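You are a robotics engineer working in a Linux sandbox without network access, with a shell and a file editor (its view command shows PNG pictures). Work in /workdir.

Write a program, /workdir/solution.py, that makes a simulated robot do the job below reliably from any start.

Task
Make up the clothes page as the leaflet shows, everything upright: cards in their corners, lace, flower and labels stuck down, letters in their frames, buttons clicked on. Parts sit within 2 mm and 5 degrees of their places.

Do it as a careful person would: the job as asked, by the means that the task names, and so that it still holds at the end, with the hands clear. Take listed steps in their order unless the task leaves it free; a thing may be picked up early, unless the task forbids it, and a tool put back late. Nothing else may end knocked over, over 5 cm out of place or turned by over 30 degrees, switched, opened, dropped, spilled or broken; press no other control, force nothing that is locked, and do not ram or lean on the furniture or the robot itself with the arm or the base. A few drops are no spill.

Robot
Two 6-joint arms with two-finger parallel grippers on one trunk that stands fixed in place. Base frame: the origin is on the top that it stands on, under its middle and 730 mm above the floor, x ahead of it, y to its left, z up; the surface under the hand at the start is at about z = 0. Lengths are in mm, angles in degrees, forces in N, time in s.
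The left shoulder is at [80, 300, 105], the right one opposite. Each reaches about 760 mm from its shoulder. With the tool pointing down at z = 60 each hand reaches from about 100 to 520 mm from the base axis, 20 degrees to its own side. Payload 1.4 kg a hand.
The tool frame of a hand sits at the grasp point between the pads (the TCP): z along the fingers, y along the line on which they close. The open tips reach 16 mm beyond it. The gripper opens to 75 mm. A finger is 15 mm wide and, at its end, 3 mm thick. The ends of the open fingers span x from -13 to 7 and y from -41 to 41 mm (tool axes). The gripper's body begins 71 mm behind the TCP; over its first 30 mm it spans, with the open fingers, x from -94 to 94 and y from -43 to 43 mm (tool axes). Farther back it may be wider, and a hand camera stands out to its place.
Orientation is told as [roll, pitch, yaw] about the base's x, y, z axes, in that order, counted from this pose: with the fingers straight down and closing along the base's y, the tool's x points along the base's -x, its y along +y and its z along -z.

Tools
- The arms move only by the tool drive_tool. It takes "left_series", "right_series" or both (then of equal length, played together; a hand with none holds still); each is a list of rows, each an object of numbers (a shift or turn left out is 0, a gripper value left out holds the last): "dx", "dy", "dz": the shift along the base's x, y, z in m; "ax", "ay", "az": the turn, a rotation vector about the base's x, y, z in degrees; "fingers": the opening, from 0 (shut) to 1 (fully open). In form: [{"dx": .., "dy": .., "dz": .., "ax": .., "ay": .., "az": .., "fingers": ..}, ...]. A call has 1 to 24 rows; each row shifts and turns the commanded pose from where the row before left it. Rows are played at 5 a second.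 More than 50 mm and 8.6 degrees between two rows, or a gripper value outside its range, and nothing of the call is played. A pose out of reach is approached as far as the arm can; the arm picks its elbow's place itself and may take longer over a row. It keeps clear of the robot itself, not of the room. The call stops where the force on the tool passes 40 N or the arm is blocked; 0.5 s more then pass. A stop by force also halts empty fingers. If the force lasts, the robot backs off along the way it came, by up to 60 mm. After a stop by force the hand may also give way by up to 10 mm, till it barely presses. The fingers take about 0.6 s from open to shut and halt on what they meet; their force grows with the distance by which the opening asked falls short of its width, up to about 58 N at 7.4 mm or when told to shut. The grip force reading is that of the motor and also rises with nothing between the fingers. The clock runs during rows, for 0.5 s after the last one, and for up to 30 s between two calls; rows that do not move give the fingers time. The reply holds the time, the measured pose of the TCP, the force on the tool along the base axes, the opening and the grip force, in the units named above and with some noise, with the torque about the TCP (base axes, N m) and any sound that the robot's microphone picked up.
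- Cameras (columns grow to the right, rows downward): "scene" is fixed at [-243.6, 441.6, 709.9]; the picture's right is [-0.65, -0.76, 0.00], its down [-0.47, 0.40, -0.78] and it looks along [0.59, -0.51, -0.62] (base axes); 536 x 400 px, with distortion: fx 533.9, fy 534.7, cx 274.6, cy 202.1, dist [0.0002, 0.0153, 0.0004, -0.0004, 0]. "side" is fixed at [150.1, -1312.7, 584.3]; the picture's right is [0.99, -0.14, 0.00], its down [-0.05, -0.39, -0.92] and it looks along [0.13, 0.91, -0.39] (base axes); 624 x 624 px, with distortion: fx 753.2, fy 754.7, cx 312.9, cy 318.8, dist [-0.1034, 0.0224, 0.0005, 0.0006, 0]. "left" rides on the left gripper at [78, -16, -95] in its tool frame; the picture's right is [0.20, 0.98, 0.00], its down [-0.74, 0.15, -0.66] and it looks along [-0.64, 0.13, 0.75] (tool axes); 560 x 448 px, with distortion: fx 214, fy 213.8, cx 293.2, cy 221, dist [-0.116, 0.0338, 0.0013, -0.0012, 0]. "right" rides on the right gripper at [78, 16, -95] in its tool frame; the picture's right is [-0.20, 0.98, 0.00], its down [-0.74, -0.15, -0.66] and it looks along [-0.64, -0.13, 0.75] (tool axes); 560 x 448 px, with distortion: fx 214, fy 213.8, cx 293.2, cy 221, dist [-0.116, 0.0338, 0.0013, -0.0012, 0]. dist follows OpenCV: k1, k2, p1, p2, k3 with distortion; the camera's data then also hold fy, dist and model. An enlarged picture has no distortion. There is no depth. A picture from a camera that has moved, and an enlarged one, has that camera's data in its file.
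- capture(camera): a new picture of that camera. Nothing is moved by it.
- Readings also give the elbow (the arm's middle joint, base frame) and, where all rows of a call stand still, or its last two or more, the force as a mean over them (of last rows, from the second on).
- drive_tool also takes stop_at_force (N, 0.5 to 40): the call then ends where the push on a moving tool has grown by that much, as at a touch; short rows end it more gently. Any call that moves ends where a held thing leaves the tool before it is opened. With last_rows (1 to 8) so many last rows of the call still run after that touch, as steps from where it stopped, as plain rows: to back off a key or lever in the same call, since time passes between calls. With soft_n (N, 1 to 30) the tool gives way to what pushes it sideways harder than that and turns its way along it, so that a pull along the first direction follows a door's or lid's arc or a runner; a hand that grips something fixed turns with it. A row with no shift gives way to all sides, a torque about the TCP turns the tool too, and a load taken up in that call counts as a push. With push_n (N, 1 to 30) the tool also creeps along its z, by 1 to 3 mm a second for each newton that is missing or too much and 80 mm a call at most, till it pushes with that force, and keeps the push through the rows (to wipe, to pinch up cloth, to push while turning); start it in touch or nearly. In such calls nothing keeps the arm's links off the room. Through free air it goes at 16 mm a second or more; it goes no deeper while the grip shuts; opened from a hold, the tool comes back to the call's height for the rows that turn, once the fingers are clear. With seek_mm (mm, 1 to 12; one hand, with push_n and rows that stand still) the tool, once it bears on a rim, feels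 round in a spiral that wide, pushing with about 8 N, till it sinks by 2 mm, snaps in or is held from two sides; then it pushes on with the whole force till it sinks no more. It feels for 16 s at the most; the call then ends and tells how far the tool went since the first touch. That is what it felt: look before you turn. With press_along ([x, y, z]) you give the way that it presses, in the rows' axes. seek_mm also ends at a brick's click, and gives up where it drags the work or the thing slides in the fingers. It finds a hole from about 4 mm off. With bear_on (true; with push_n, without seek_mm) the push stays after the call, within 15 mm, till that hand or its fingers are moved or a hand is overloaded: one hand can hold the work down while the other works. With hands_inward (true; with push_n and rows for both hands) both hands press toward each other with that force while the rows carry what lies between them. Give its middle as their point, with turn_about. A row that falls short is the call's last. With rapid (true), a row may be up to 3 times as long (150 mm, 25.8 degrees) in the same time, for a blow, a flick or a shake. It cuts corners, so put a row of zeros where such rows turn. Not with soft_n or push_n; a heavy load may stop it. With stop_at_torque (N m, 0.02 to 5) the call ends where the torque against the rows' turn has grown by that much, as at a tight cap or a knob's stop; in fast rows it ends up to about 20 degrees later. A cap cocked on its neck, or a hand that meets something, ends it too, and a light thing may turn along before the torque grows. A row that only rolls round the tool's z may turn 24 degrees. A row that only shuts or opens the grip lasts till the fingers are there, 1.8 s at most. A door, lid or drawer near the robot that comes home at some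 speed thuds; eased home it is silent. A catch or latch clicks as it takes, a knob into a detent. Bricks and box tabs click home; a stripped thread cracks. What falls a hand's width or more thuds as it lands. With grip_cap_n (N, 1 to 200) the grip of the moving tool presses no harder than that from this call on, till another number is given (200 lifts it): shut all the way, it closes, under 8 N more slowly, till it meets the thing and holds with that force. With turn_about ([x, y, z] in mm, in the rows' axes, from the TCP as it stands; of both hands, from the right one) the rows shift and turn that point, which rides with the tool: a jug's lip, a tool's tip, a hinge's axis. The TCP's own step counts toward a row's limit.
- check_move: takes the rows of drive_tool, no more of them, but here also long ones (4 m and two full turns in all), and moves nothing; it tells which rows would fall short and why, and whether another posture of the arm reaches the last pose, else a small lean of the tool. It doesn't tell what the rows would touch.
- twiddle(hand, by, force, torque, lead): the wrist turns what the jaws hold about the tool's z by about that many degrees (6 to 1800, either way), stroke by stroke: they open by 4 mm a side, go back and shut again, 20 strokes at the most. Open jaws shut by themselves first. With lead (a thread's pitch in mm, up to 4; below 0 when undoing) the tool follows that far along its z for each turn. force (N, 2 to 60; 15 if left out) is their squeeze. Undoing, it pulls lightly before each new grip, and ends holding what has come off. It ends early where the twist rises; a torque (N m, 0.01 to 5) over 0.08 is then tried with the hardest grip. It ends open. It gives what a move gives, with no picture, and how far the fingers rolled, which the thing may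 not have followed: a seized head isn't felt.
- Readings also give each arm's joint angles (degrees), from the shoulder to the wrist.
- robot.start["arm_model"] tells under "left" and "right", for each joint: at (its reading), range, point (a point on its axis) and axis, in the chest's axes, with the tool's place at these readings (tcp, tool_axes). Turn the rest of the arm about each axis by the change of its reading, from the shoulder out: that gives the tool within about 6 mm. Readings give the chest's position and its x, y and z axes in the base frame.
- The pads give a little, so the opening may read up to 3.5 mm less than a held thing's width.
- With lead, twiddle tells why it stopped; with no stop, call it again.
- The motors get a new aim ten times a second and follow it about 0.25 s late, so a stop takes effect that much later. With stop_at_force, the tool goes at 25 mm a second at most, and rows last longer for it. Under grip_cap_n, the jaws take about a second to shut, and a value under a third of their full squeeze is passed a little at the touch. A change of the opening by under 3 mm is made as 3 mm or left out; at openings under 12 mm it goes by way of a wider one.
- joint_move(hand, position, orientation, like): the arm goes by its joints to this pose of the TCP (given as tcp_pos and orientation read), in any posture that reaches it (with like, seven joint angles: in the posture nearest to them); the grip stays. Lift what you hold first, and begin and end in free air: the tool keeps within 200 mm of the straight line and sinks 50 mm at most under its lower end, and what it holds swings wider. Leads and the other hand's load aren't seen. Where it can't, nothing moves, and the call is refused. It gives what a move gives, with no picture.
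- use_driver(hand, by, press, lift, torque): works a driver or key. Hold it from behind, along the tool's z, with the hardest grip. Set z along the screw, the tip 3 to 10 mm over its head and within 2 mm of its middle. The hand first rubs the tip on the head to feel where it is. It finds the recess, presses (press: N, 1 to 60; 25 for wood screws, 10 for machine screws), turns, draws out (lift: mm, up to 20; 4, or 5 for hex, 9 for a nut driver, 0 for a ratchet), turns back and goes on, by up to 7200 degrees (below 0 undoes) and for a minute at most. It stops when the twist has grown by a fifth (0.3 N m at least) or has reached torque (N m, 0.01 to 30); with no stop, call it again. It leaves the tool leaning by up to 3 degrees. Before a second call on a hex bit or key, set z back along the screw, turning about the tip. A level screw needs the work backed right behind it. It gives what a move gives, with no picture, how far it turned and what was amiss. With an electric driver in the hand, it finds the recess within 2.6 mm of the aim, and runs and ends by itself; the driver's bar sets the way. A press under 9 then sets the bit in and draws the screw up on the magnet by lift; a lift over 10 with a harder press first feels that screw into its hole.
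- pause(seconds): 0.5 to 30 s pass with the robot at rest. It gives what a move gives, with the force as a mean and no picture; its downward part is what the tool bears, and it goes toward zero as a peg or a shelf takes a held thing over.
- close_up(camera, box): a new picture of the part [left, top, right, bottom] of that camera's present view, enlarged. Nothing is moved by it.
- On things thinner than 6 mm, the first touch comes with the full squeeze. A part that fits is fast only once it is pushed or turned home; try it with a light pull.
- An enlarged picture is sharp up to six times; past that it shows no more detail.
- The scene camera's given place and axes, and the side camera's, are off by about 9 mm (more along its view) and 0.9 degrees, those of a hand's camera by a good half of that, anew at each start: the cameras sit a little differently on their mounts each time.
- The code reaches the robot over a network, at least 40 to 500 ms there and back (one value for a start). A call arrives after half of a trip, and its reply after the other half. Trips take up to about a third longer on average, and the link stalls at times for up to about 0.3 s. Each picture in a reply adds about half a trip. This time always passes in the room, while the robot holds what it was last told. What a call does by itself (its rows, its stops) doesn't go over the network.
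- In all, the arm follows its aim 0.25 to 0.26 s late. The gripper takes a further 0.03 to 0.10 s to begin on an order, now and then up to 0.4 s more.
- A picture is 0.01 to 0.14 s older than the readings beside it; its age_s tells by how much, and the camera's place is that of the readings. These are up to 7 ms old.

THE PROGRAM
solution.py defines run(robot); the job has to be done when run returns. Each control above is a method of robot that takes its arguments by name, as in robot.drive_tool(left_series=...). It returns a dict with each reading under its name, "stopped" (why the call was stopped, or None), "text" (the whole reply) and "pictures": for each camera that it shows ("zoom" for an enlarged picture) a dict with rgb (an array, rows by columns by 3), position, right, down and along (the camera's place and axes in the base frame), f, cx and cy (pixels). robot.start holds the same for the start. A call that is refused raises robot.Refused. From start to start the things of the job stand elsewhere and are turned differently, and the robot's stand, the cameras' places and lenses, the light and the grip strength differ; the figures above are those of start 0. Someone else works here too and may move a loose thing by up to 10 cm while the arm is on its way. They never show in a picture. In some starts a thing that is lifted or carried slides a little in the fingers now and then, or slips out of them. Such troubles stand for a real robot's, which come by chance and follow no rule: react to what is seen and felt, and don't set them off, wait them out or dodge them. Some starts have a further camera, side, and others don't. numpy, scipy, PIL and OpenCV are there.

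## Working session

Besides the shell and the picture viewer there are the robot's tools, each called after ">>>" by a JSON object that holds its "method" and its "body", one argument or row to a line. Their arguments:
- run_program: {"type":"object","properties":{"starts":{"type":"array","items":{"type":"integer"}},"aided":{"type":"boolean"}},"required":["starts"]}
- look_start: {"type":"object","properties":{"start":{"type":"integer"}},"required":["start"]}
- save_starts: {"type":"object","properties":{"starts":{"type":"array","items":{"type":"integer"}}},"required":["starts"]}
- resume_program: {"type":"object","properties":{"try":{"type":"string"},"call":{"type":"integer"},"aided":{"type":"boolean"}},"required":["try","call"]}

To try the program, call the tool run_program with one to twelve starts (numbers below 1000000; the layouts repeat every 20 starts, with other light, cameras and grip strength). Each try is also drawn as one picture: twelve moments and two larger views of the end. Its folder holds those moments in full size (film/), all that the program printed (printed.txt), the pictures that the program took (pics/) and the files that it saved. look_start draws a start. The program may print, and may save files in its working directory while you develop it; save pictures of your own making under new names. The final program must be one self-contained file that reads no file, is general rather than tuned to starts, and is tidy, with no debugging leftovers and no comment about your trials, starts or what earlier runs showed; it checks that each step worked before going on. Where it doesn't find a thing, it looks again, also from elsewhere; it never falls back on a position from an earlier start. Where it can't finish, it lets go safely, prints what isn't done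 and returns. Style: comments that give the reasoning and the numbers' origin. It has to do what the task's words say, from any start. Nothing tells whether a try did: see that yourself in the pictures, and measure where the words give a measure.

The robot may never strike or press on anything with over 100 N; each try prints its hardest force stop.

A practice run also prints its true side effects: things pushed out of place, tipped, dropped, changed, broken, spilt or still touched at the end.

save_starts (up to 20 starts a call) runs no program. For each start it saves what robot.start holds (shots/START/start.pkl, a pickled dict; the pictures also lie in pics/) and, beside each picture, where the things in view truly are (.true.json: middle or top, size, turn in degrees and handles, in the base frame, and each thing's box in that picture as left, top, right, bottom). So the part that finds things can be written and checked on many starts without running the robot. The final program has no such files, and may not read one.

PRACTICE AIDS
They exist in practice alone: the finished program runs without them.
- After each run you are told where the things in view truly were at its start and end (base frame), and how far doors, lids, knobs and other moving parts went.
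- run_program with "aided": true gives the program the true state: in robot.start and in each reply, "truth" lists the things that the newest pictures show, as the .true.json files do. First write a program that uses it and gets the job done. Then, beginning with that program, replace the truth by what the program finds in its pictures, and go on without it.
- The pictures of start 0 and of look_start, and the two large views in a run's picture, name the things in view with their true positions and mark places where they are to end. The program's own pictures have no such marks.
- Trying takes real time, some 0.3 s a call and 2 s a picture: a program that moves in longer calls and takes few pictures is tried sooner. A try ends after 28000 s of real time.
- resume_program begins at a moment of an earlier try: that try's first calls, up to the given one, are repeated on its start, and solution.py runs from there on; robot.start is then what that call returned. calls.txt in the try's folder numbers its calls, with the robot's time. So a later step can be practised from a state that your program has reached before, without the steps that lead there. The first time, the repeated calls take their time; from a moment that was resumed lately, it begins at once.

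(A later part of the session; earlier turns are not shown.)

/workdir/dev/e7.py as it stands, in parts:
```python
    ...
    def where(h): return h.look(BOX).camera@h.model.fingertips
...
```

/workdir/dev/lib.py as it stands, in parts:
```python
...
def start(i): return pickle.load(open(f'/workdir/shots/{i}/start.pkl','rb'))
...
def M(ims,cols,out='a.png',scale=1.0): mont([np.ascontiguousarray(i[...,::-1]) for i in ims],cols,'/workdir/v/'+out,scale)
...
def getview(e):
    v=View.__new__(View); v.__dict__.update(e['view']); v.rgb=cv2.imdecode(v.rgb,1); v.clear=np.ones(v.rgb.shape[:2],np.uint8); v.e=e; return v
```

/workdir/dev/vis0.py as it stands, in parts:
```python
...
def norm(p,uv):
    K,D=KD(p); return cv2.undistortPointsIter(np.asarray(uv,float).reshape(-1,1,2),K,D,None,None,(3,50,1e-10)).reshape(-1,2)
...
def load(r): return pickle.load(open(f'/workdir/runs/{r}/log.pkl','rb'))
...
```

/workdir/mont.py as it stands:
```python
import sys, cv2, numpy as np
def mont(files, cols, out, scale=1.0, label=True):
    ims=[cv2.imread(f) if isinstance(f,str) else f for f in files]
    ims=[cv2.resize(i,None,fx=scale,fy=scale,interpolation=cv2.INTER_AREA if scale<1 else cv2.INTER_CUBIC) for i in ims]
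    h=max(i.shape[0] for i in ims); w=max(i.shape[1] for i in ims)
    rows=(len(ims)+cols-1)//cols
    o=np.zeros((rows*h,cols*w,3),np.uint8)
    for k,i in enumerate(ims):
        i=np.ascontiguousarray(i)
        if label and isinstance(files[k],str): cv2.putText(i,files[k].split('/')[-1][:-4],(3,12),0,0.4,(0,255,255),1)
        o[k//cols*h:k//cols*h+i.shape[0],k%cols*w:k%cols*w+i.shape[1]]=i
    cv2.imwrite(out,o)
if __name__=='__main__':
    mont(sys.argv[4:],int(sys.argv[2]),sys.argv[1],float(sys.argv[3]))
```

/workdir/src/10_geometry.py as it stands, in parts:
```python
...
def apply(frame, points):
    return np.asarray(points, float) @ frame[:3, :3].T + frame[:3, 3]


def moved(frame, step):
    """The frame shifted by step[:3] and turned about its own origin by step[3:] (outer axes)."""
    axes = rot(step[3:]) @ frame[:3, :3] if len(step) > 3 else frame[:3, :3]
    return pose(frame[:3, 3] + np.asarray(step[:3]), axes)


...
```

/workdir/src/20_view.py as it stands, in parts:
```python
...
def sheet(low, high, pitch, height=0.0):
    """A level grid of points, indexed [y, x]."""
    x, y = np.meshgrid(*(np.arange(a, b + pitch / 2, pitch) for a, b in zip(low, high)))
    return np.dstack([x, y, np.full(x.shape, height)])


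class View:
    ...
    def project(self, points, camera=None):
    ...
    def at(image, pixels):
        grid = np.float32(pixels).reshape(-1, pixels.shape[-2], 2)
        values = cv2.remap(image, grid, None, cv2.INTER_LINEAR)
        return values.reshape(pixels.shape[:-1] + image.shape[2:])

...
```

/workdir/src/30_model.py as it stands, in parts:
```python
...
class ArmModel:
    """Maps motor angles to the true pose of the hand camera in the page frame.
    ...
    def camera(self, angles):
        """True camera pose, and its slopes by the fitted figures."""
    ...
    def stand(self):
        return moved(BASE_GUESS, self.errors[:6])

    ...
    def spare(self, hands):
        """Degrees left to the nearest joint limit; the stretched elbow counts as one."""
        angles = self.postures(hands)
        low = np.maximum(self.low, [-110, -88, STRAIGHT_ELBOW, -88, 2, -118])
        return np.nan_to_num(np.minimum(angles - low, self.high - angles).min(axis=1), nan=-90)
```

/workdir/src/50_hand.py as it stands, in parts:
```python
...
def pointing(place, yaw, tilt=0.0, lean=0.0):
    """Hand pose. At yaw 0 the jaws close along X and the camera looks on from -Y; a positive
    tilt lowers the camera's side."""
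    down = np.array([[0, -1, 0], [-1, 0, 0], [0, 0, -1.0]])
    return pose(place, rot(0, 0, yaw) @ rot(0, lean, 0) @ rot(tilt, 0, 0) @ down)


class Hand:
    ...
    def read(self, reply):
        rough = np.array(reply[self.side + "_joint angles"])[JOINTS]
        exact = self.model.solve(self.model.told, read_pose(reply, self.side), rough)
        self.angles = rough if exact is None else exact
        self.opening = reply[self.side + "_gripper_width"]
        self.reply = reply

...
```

View /workdir/v/a.png

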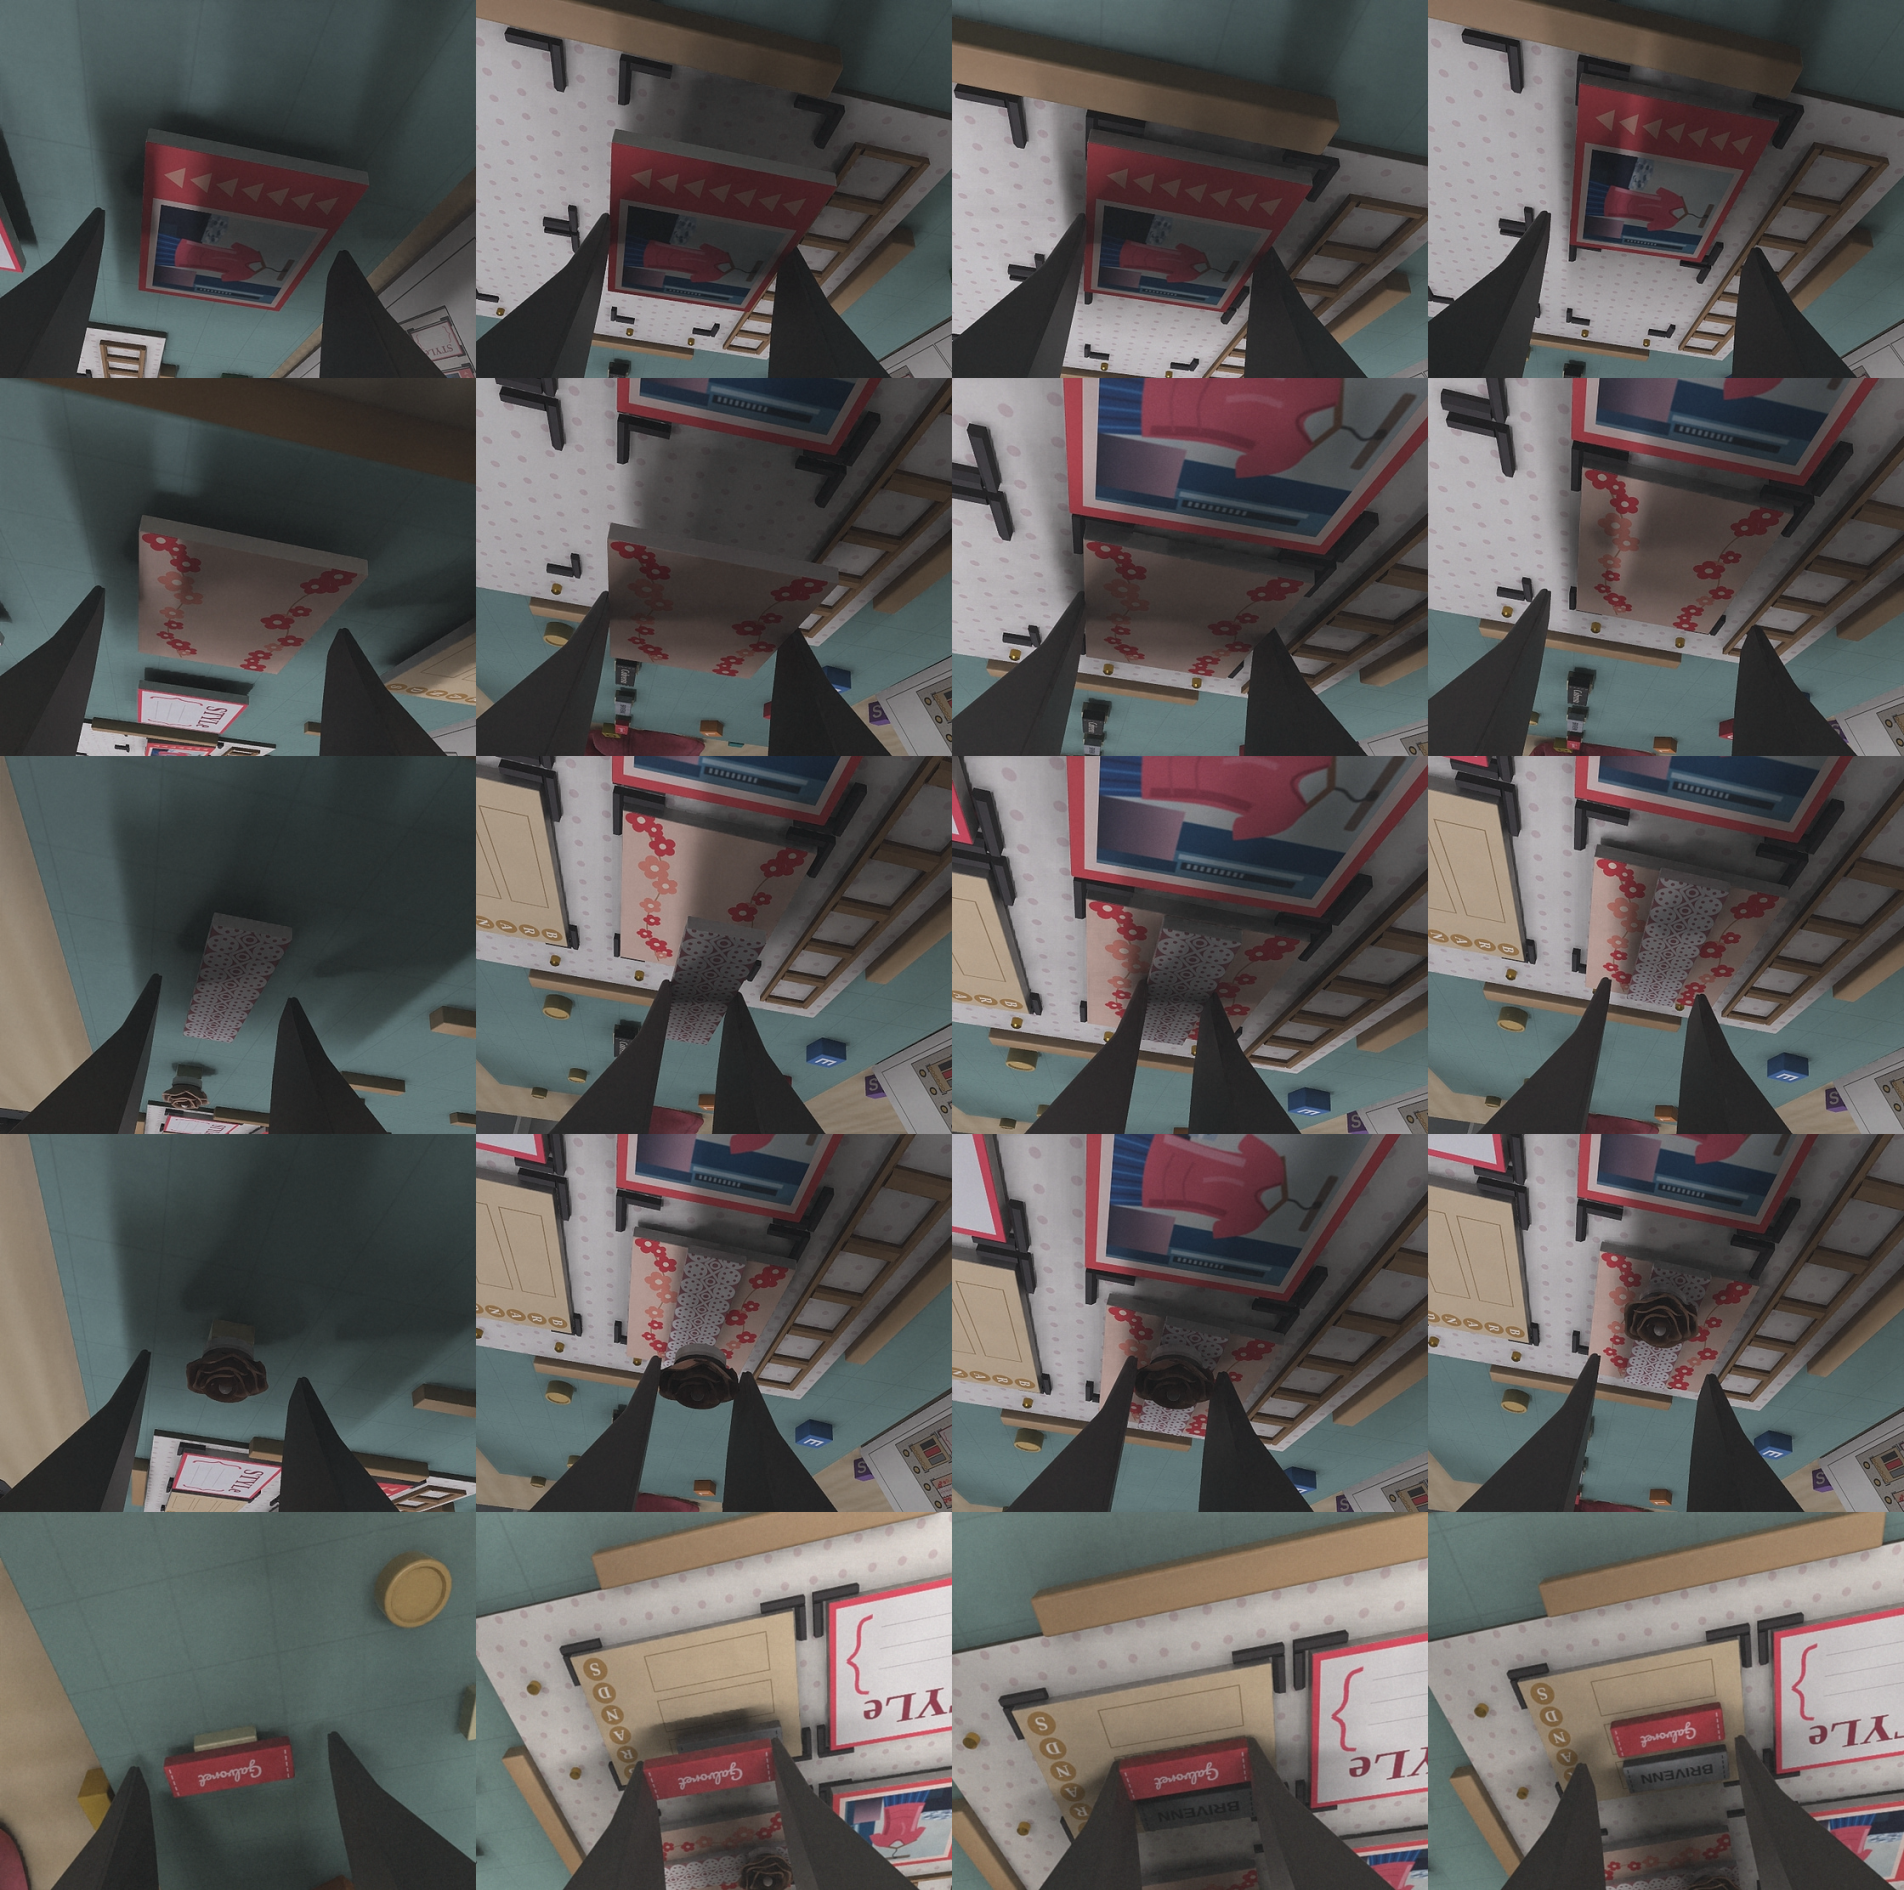

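```bash
cd /workdir && ps aux --sort=-%cpu | head -4 | cut -c1-150
cat > dev/guard.py <<'E'

import threading as _th, time as _time, os as _os, sys as _sys, faulthandler as _fh
_BEAT=[_time.process_time()]; _T0=_time.time(); _LIMIT=[3300]; _ONKILL=[]
def _watch():
    while True:
        _th.Event().wait(5)
        if _time.process_time()-_BEAT[0]>90 or _time.time()-_T0>_LIMIT[0]:
            print('WATCHDOG',round(_time.time()-_T0),flush=True)
            try:
                import traceback
                for f in _sys._current_frames().values(): print(''.join(traceback.format_stack(f)[-4:]),flush=True)
                for f in _ONKILL: f()
            finally: _os._exit(1)
_th.Thread(target=_watch,daemon=True).start()
E
cat > /tmp/t.py <<'E'
exec(open('/workdir/dev/lib.py').read())
log=load('009_start0'); print([(k+1,e['kind'],e['side'][0],e['tag']) for k,e in enumerate(log)][70:78])
m=ArmModel(start(0),'left'); m.errors=[e for e in log if e['kind']=='pic' and e['side']=='left'][-1]['errors']
for j5 in (4,0,-3):
    m.errors[9]=j5; goal=pointing((-360,-110,100),10,-5); sh=apply(m.stand(),m.points[0]); best=-99
    for k in range(60):
        best=max(best,m.spare(goal)[0]); d=sh[:2]-goal[:2,3]; goal=moved(goal,np.r_[8*d/norm(d)*(1 if norm(d)>220 else -1),0])
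    print('J5 zero',j5,'best spare in loop',best)
ims=[]
for s in (0,3):
    log=load(f'009_start{s}'); ims+=[getview(e).rgb for e in log if e['kind']=='pic' and e['tag']==('survey',)][::2]
M(ims,6,scale=.58)
E
python /tmp/t.py 2>&1 | grep -v -i "warn\|shoulder ="
```

```text
USER       PID %CPU %MEM    VSZ   RSS TTY      STAT START   TIME COMMAND
root         1  0.2  0.3  64880 13008 ?        S<Ll 07:59   1:21 /process_api --firecracker-init --addr 0.0.0.0:2024 --max-ws-buffer-size 32768 --bloc
root      2522  0.1  0.0      0     0 ?        I    17:09   0:00 [kdamond.0]
[(71, 'move', 'l', ('survey',)), (72, 'pic', 'l', ('survey',)), (73, 'pic', 'l', ('survey',)), (74, 'move', 'l', ('survey',)), (75, 'pic', 'l', ('survey',)), (76, 'pic', 'l', ('survey',)), (77, 'move', 'l', ('survey',)), (78, 'pic', 'l', ('survey',))]
J5 zero 4 best spare in loop 9.517909984535407
J5 zero 0 best spare in loop 5.517909984535407
J5 zero -3 best spare in loop 2.5179099845354074
```

View /workdir/v/a.png

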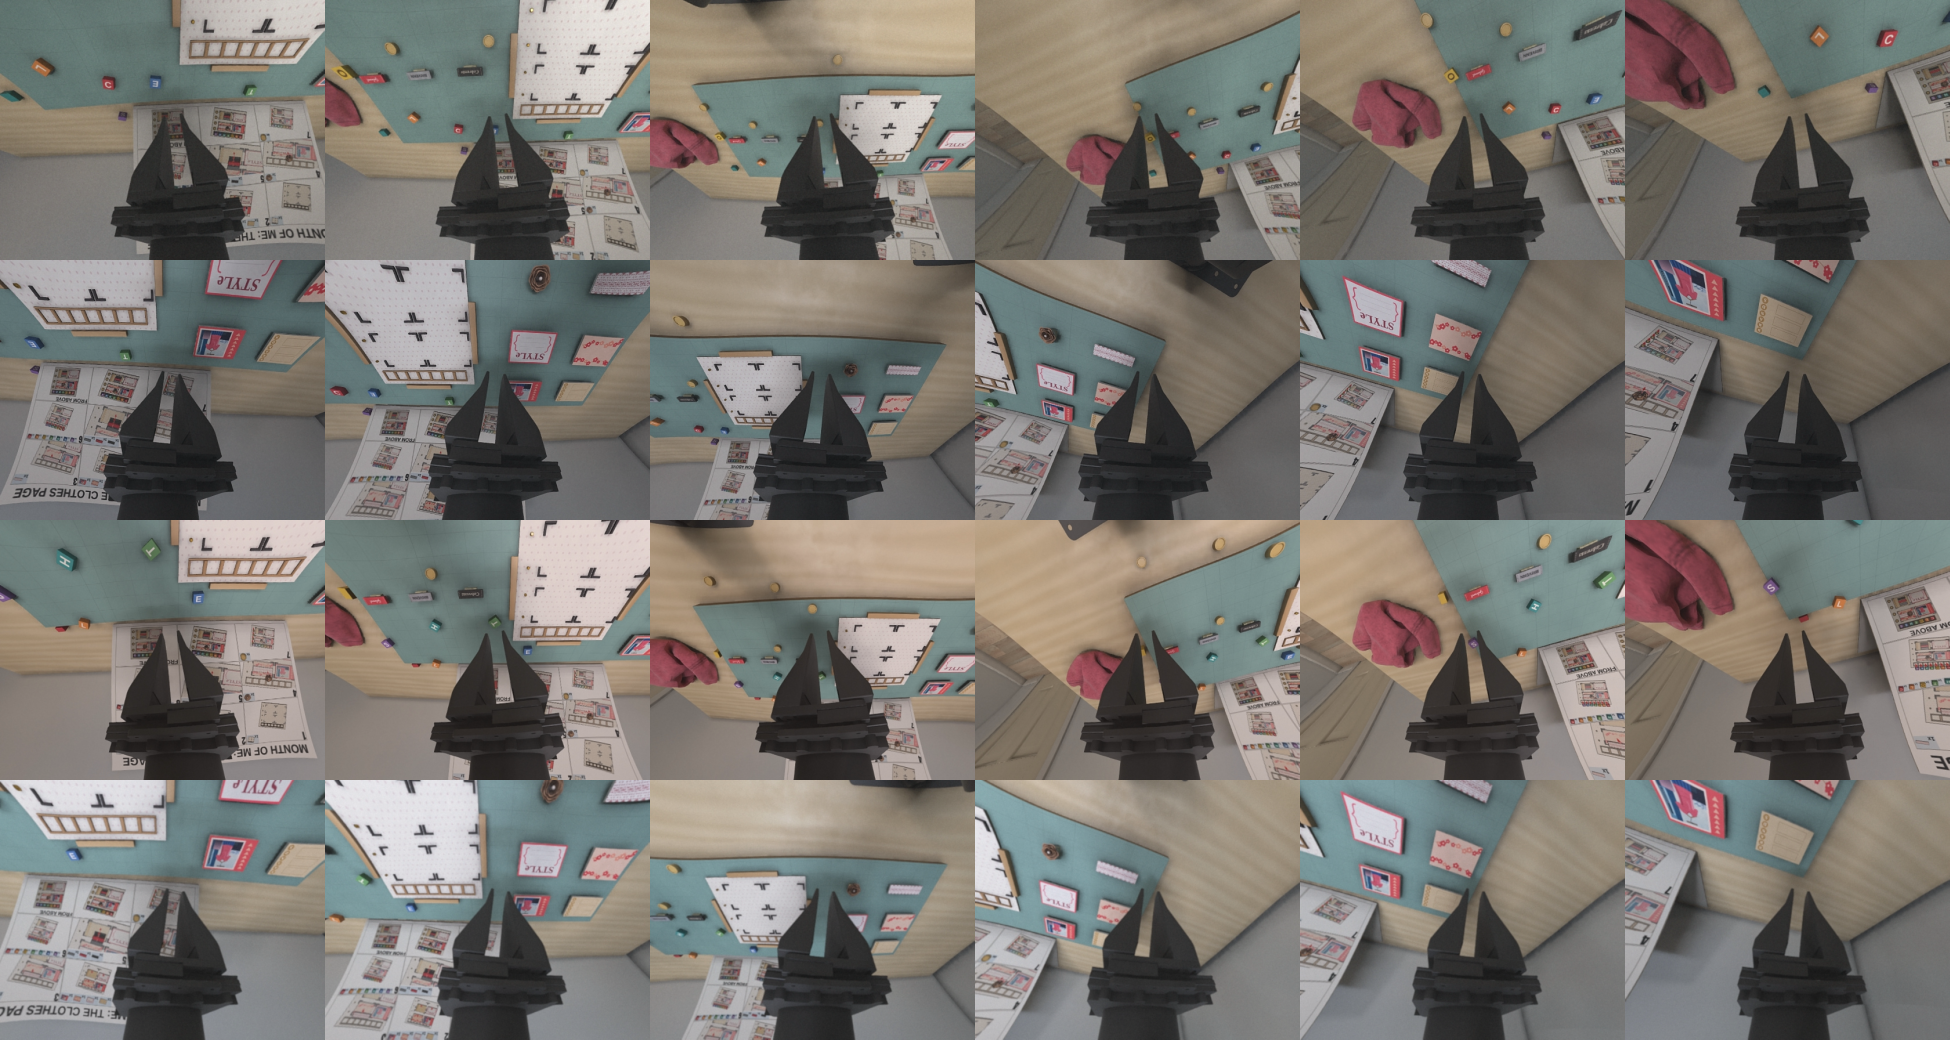

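```bash
cd /workdir && cat > /tmp/t.py <<'E'
exec(open('/workdir/dev/lib.py').read())
ims=[]
for s in (0,3):
    log=load(f'009_start{s}'); Vs=[getview(e) for e in log if e['kind']=='pic' and e['tag']==('survey',)]
    print([(v.dots,round(float(v.miss[2]),1)) for v in Vs[1::2]])
    G=sheet((-460,-300),(600,290),0.6)[::-1].copy()
    G[...,2]=np.where((abs(G[...,0])<385)&(G[...,1]>-133)&(G[...,1]<170),-3,-21)
    best=np.full(G.shape[:2],1e9); out=np.zeros(G.shape,np.uint8)
    for v in Vs[::2]:
        p=v.project(G); ok=(p[...,0]>2)&(p[...,0]<557)&(p[...,1]>2)&(p[...,1]<185+0.9*abs(p[...,0]-295))&(p[...,1]<330)
        d=np.where(ok,norm(G-v.camera[:3,3],axis=2),1e9); c=v.at(v.rgb,p); out[d<best]=c[d<best]; best=np.minimum(best,d)
    ims.append(gridlab(np.clip(out*1.3,0,255).astype(np.uint8),-460,290,0.6,10,5))
M(ims,1)
E
timeout 200 python /tmp/t.py
```

```text
[(55, 0.1), (227, -0.1), (262, 0.4), (0, 0.0), (0, 0.0), (0, 0.0), (72, -0.6), (239, -0.2), (272, 0.3), (0, 0.0), (0, 0.0), (0, 0.0)]
[(55, -0.6), (236, -0.1), (275, 0.4), (0, 0.0), (0, 0.0), (0, 0.0), (49, 0.0), (210, -0.1), (40, 0.4), (0, 0.0), (0, 0.0), (0, 0.0)]
```

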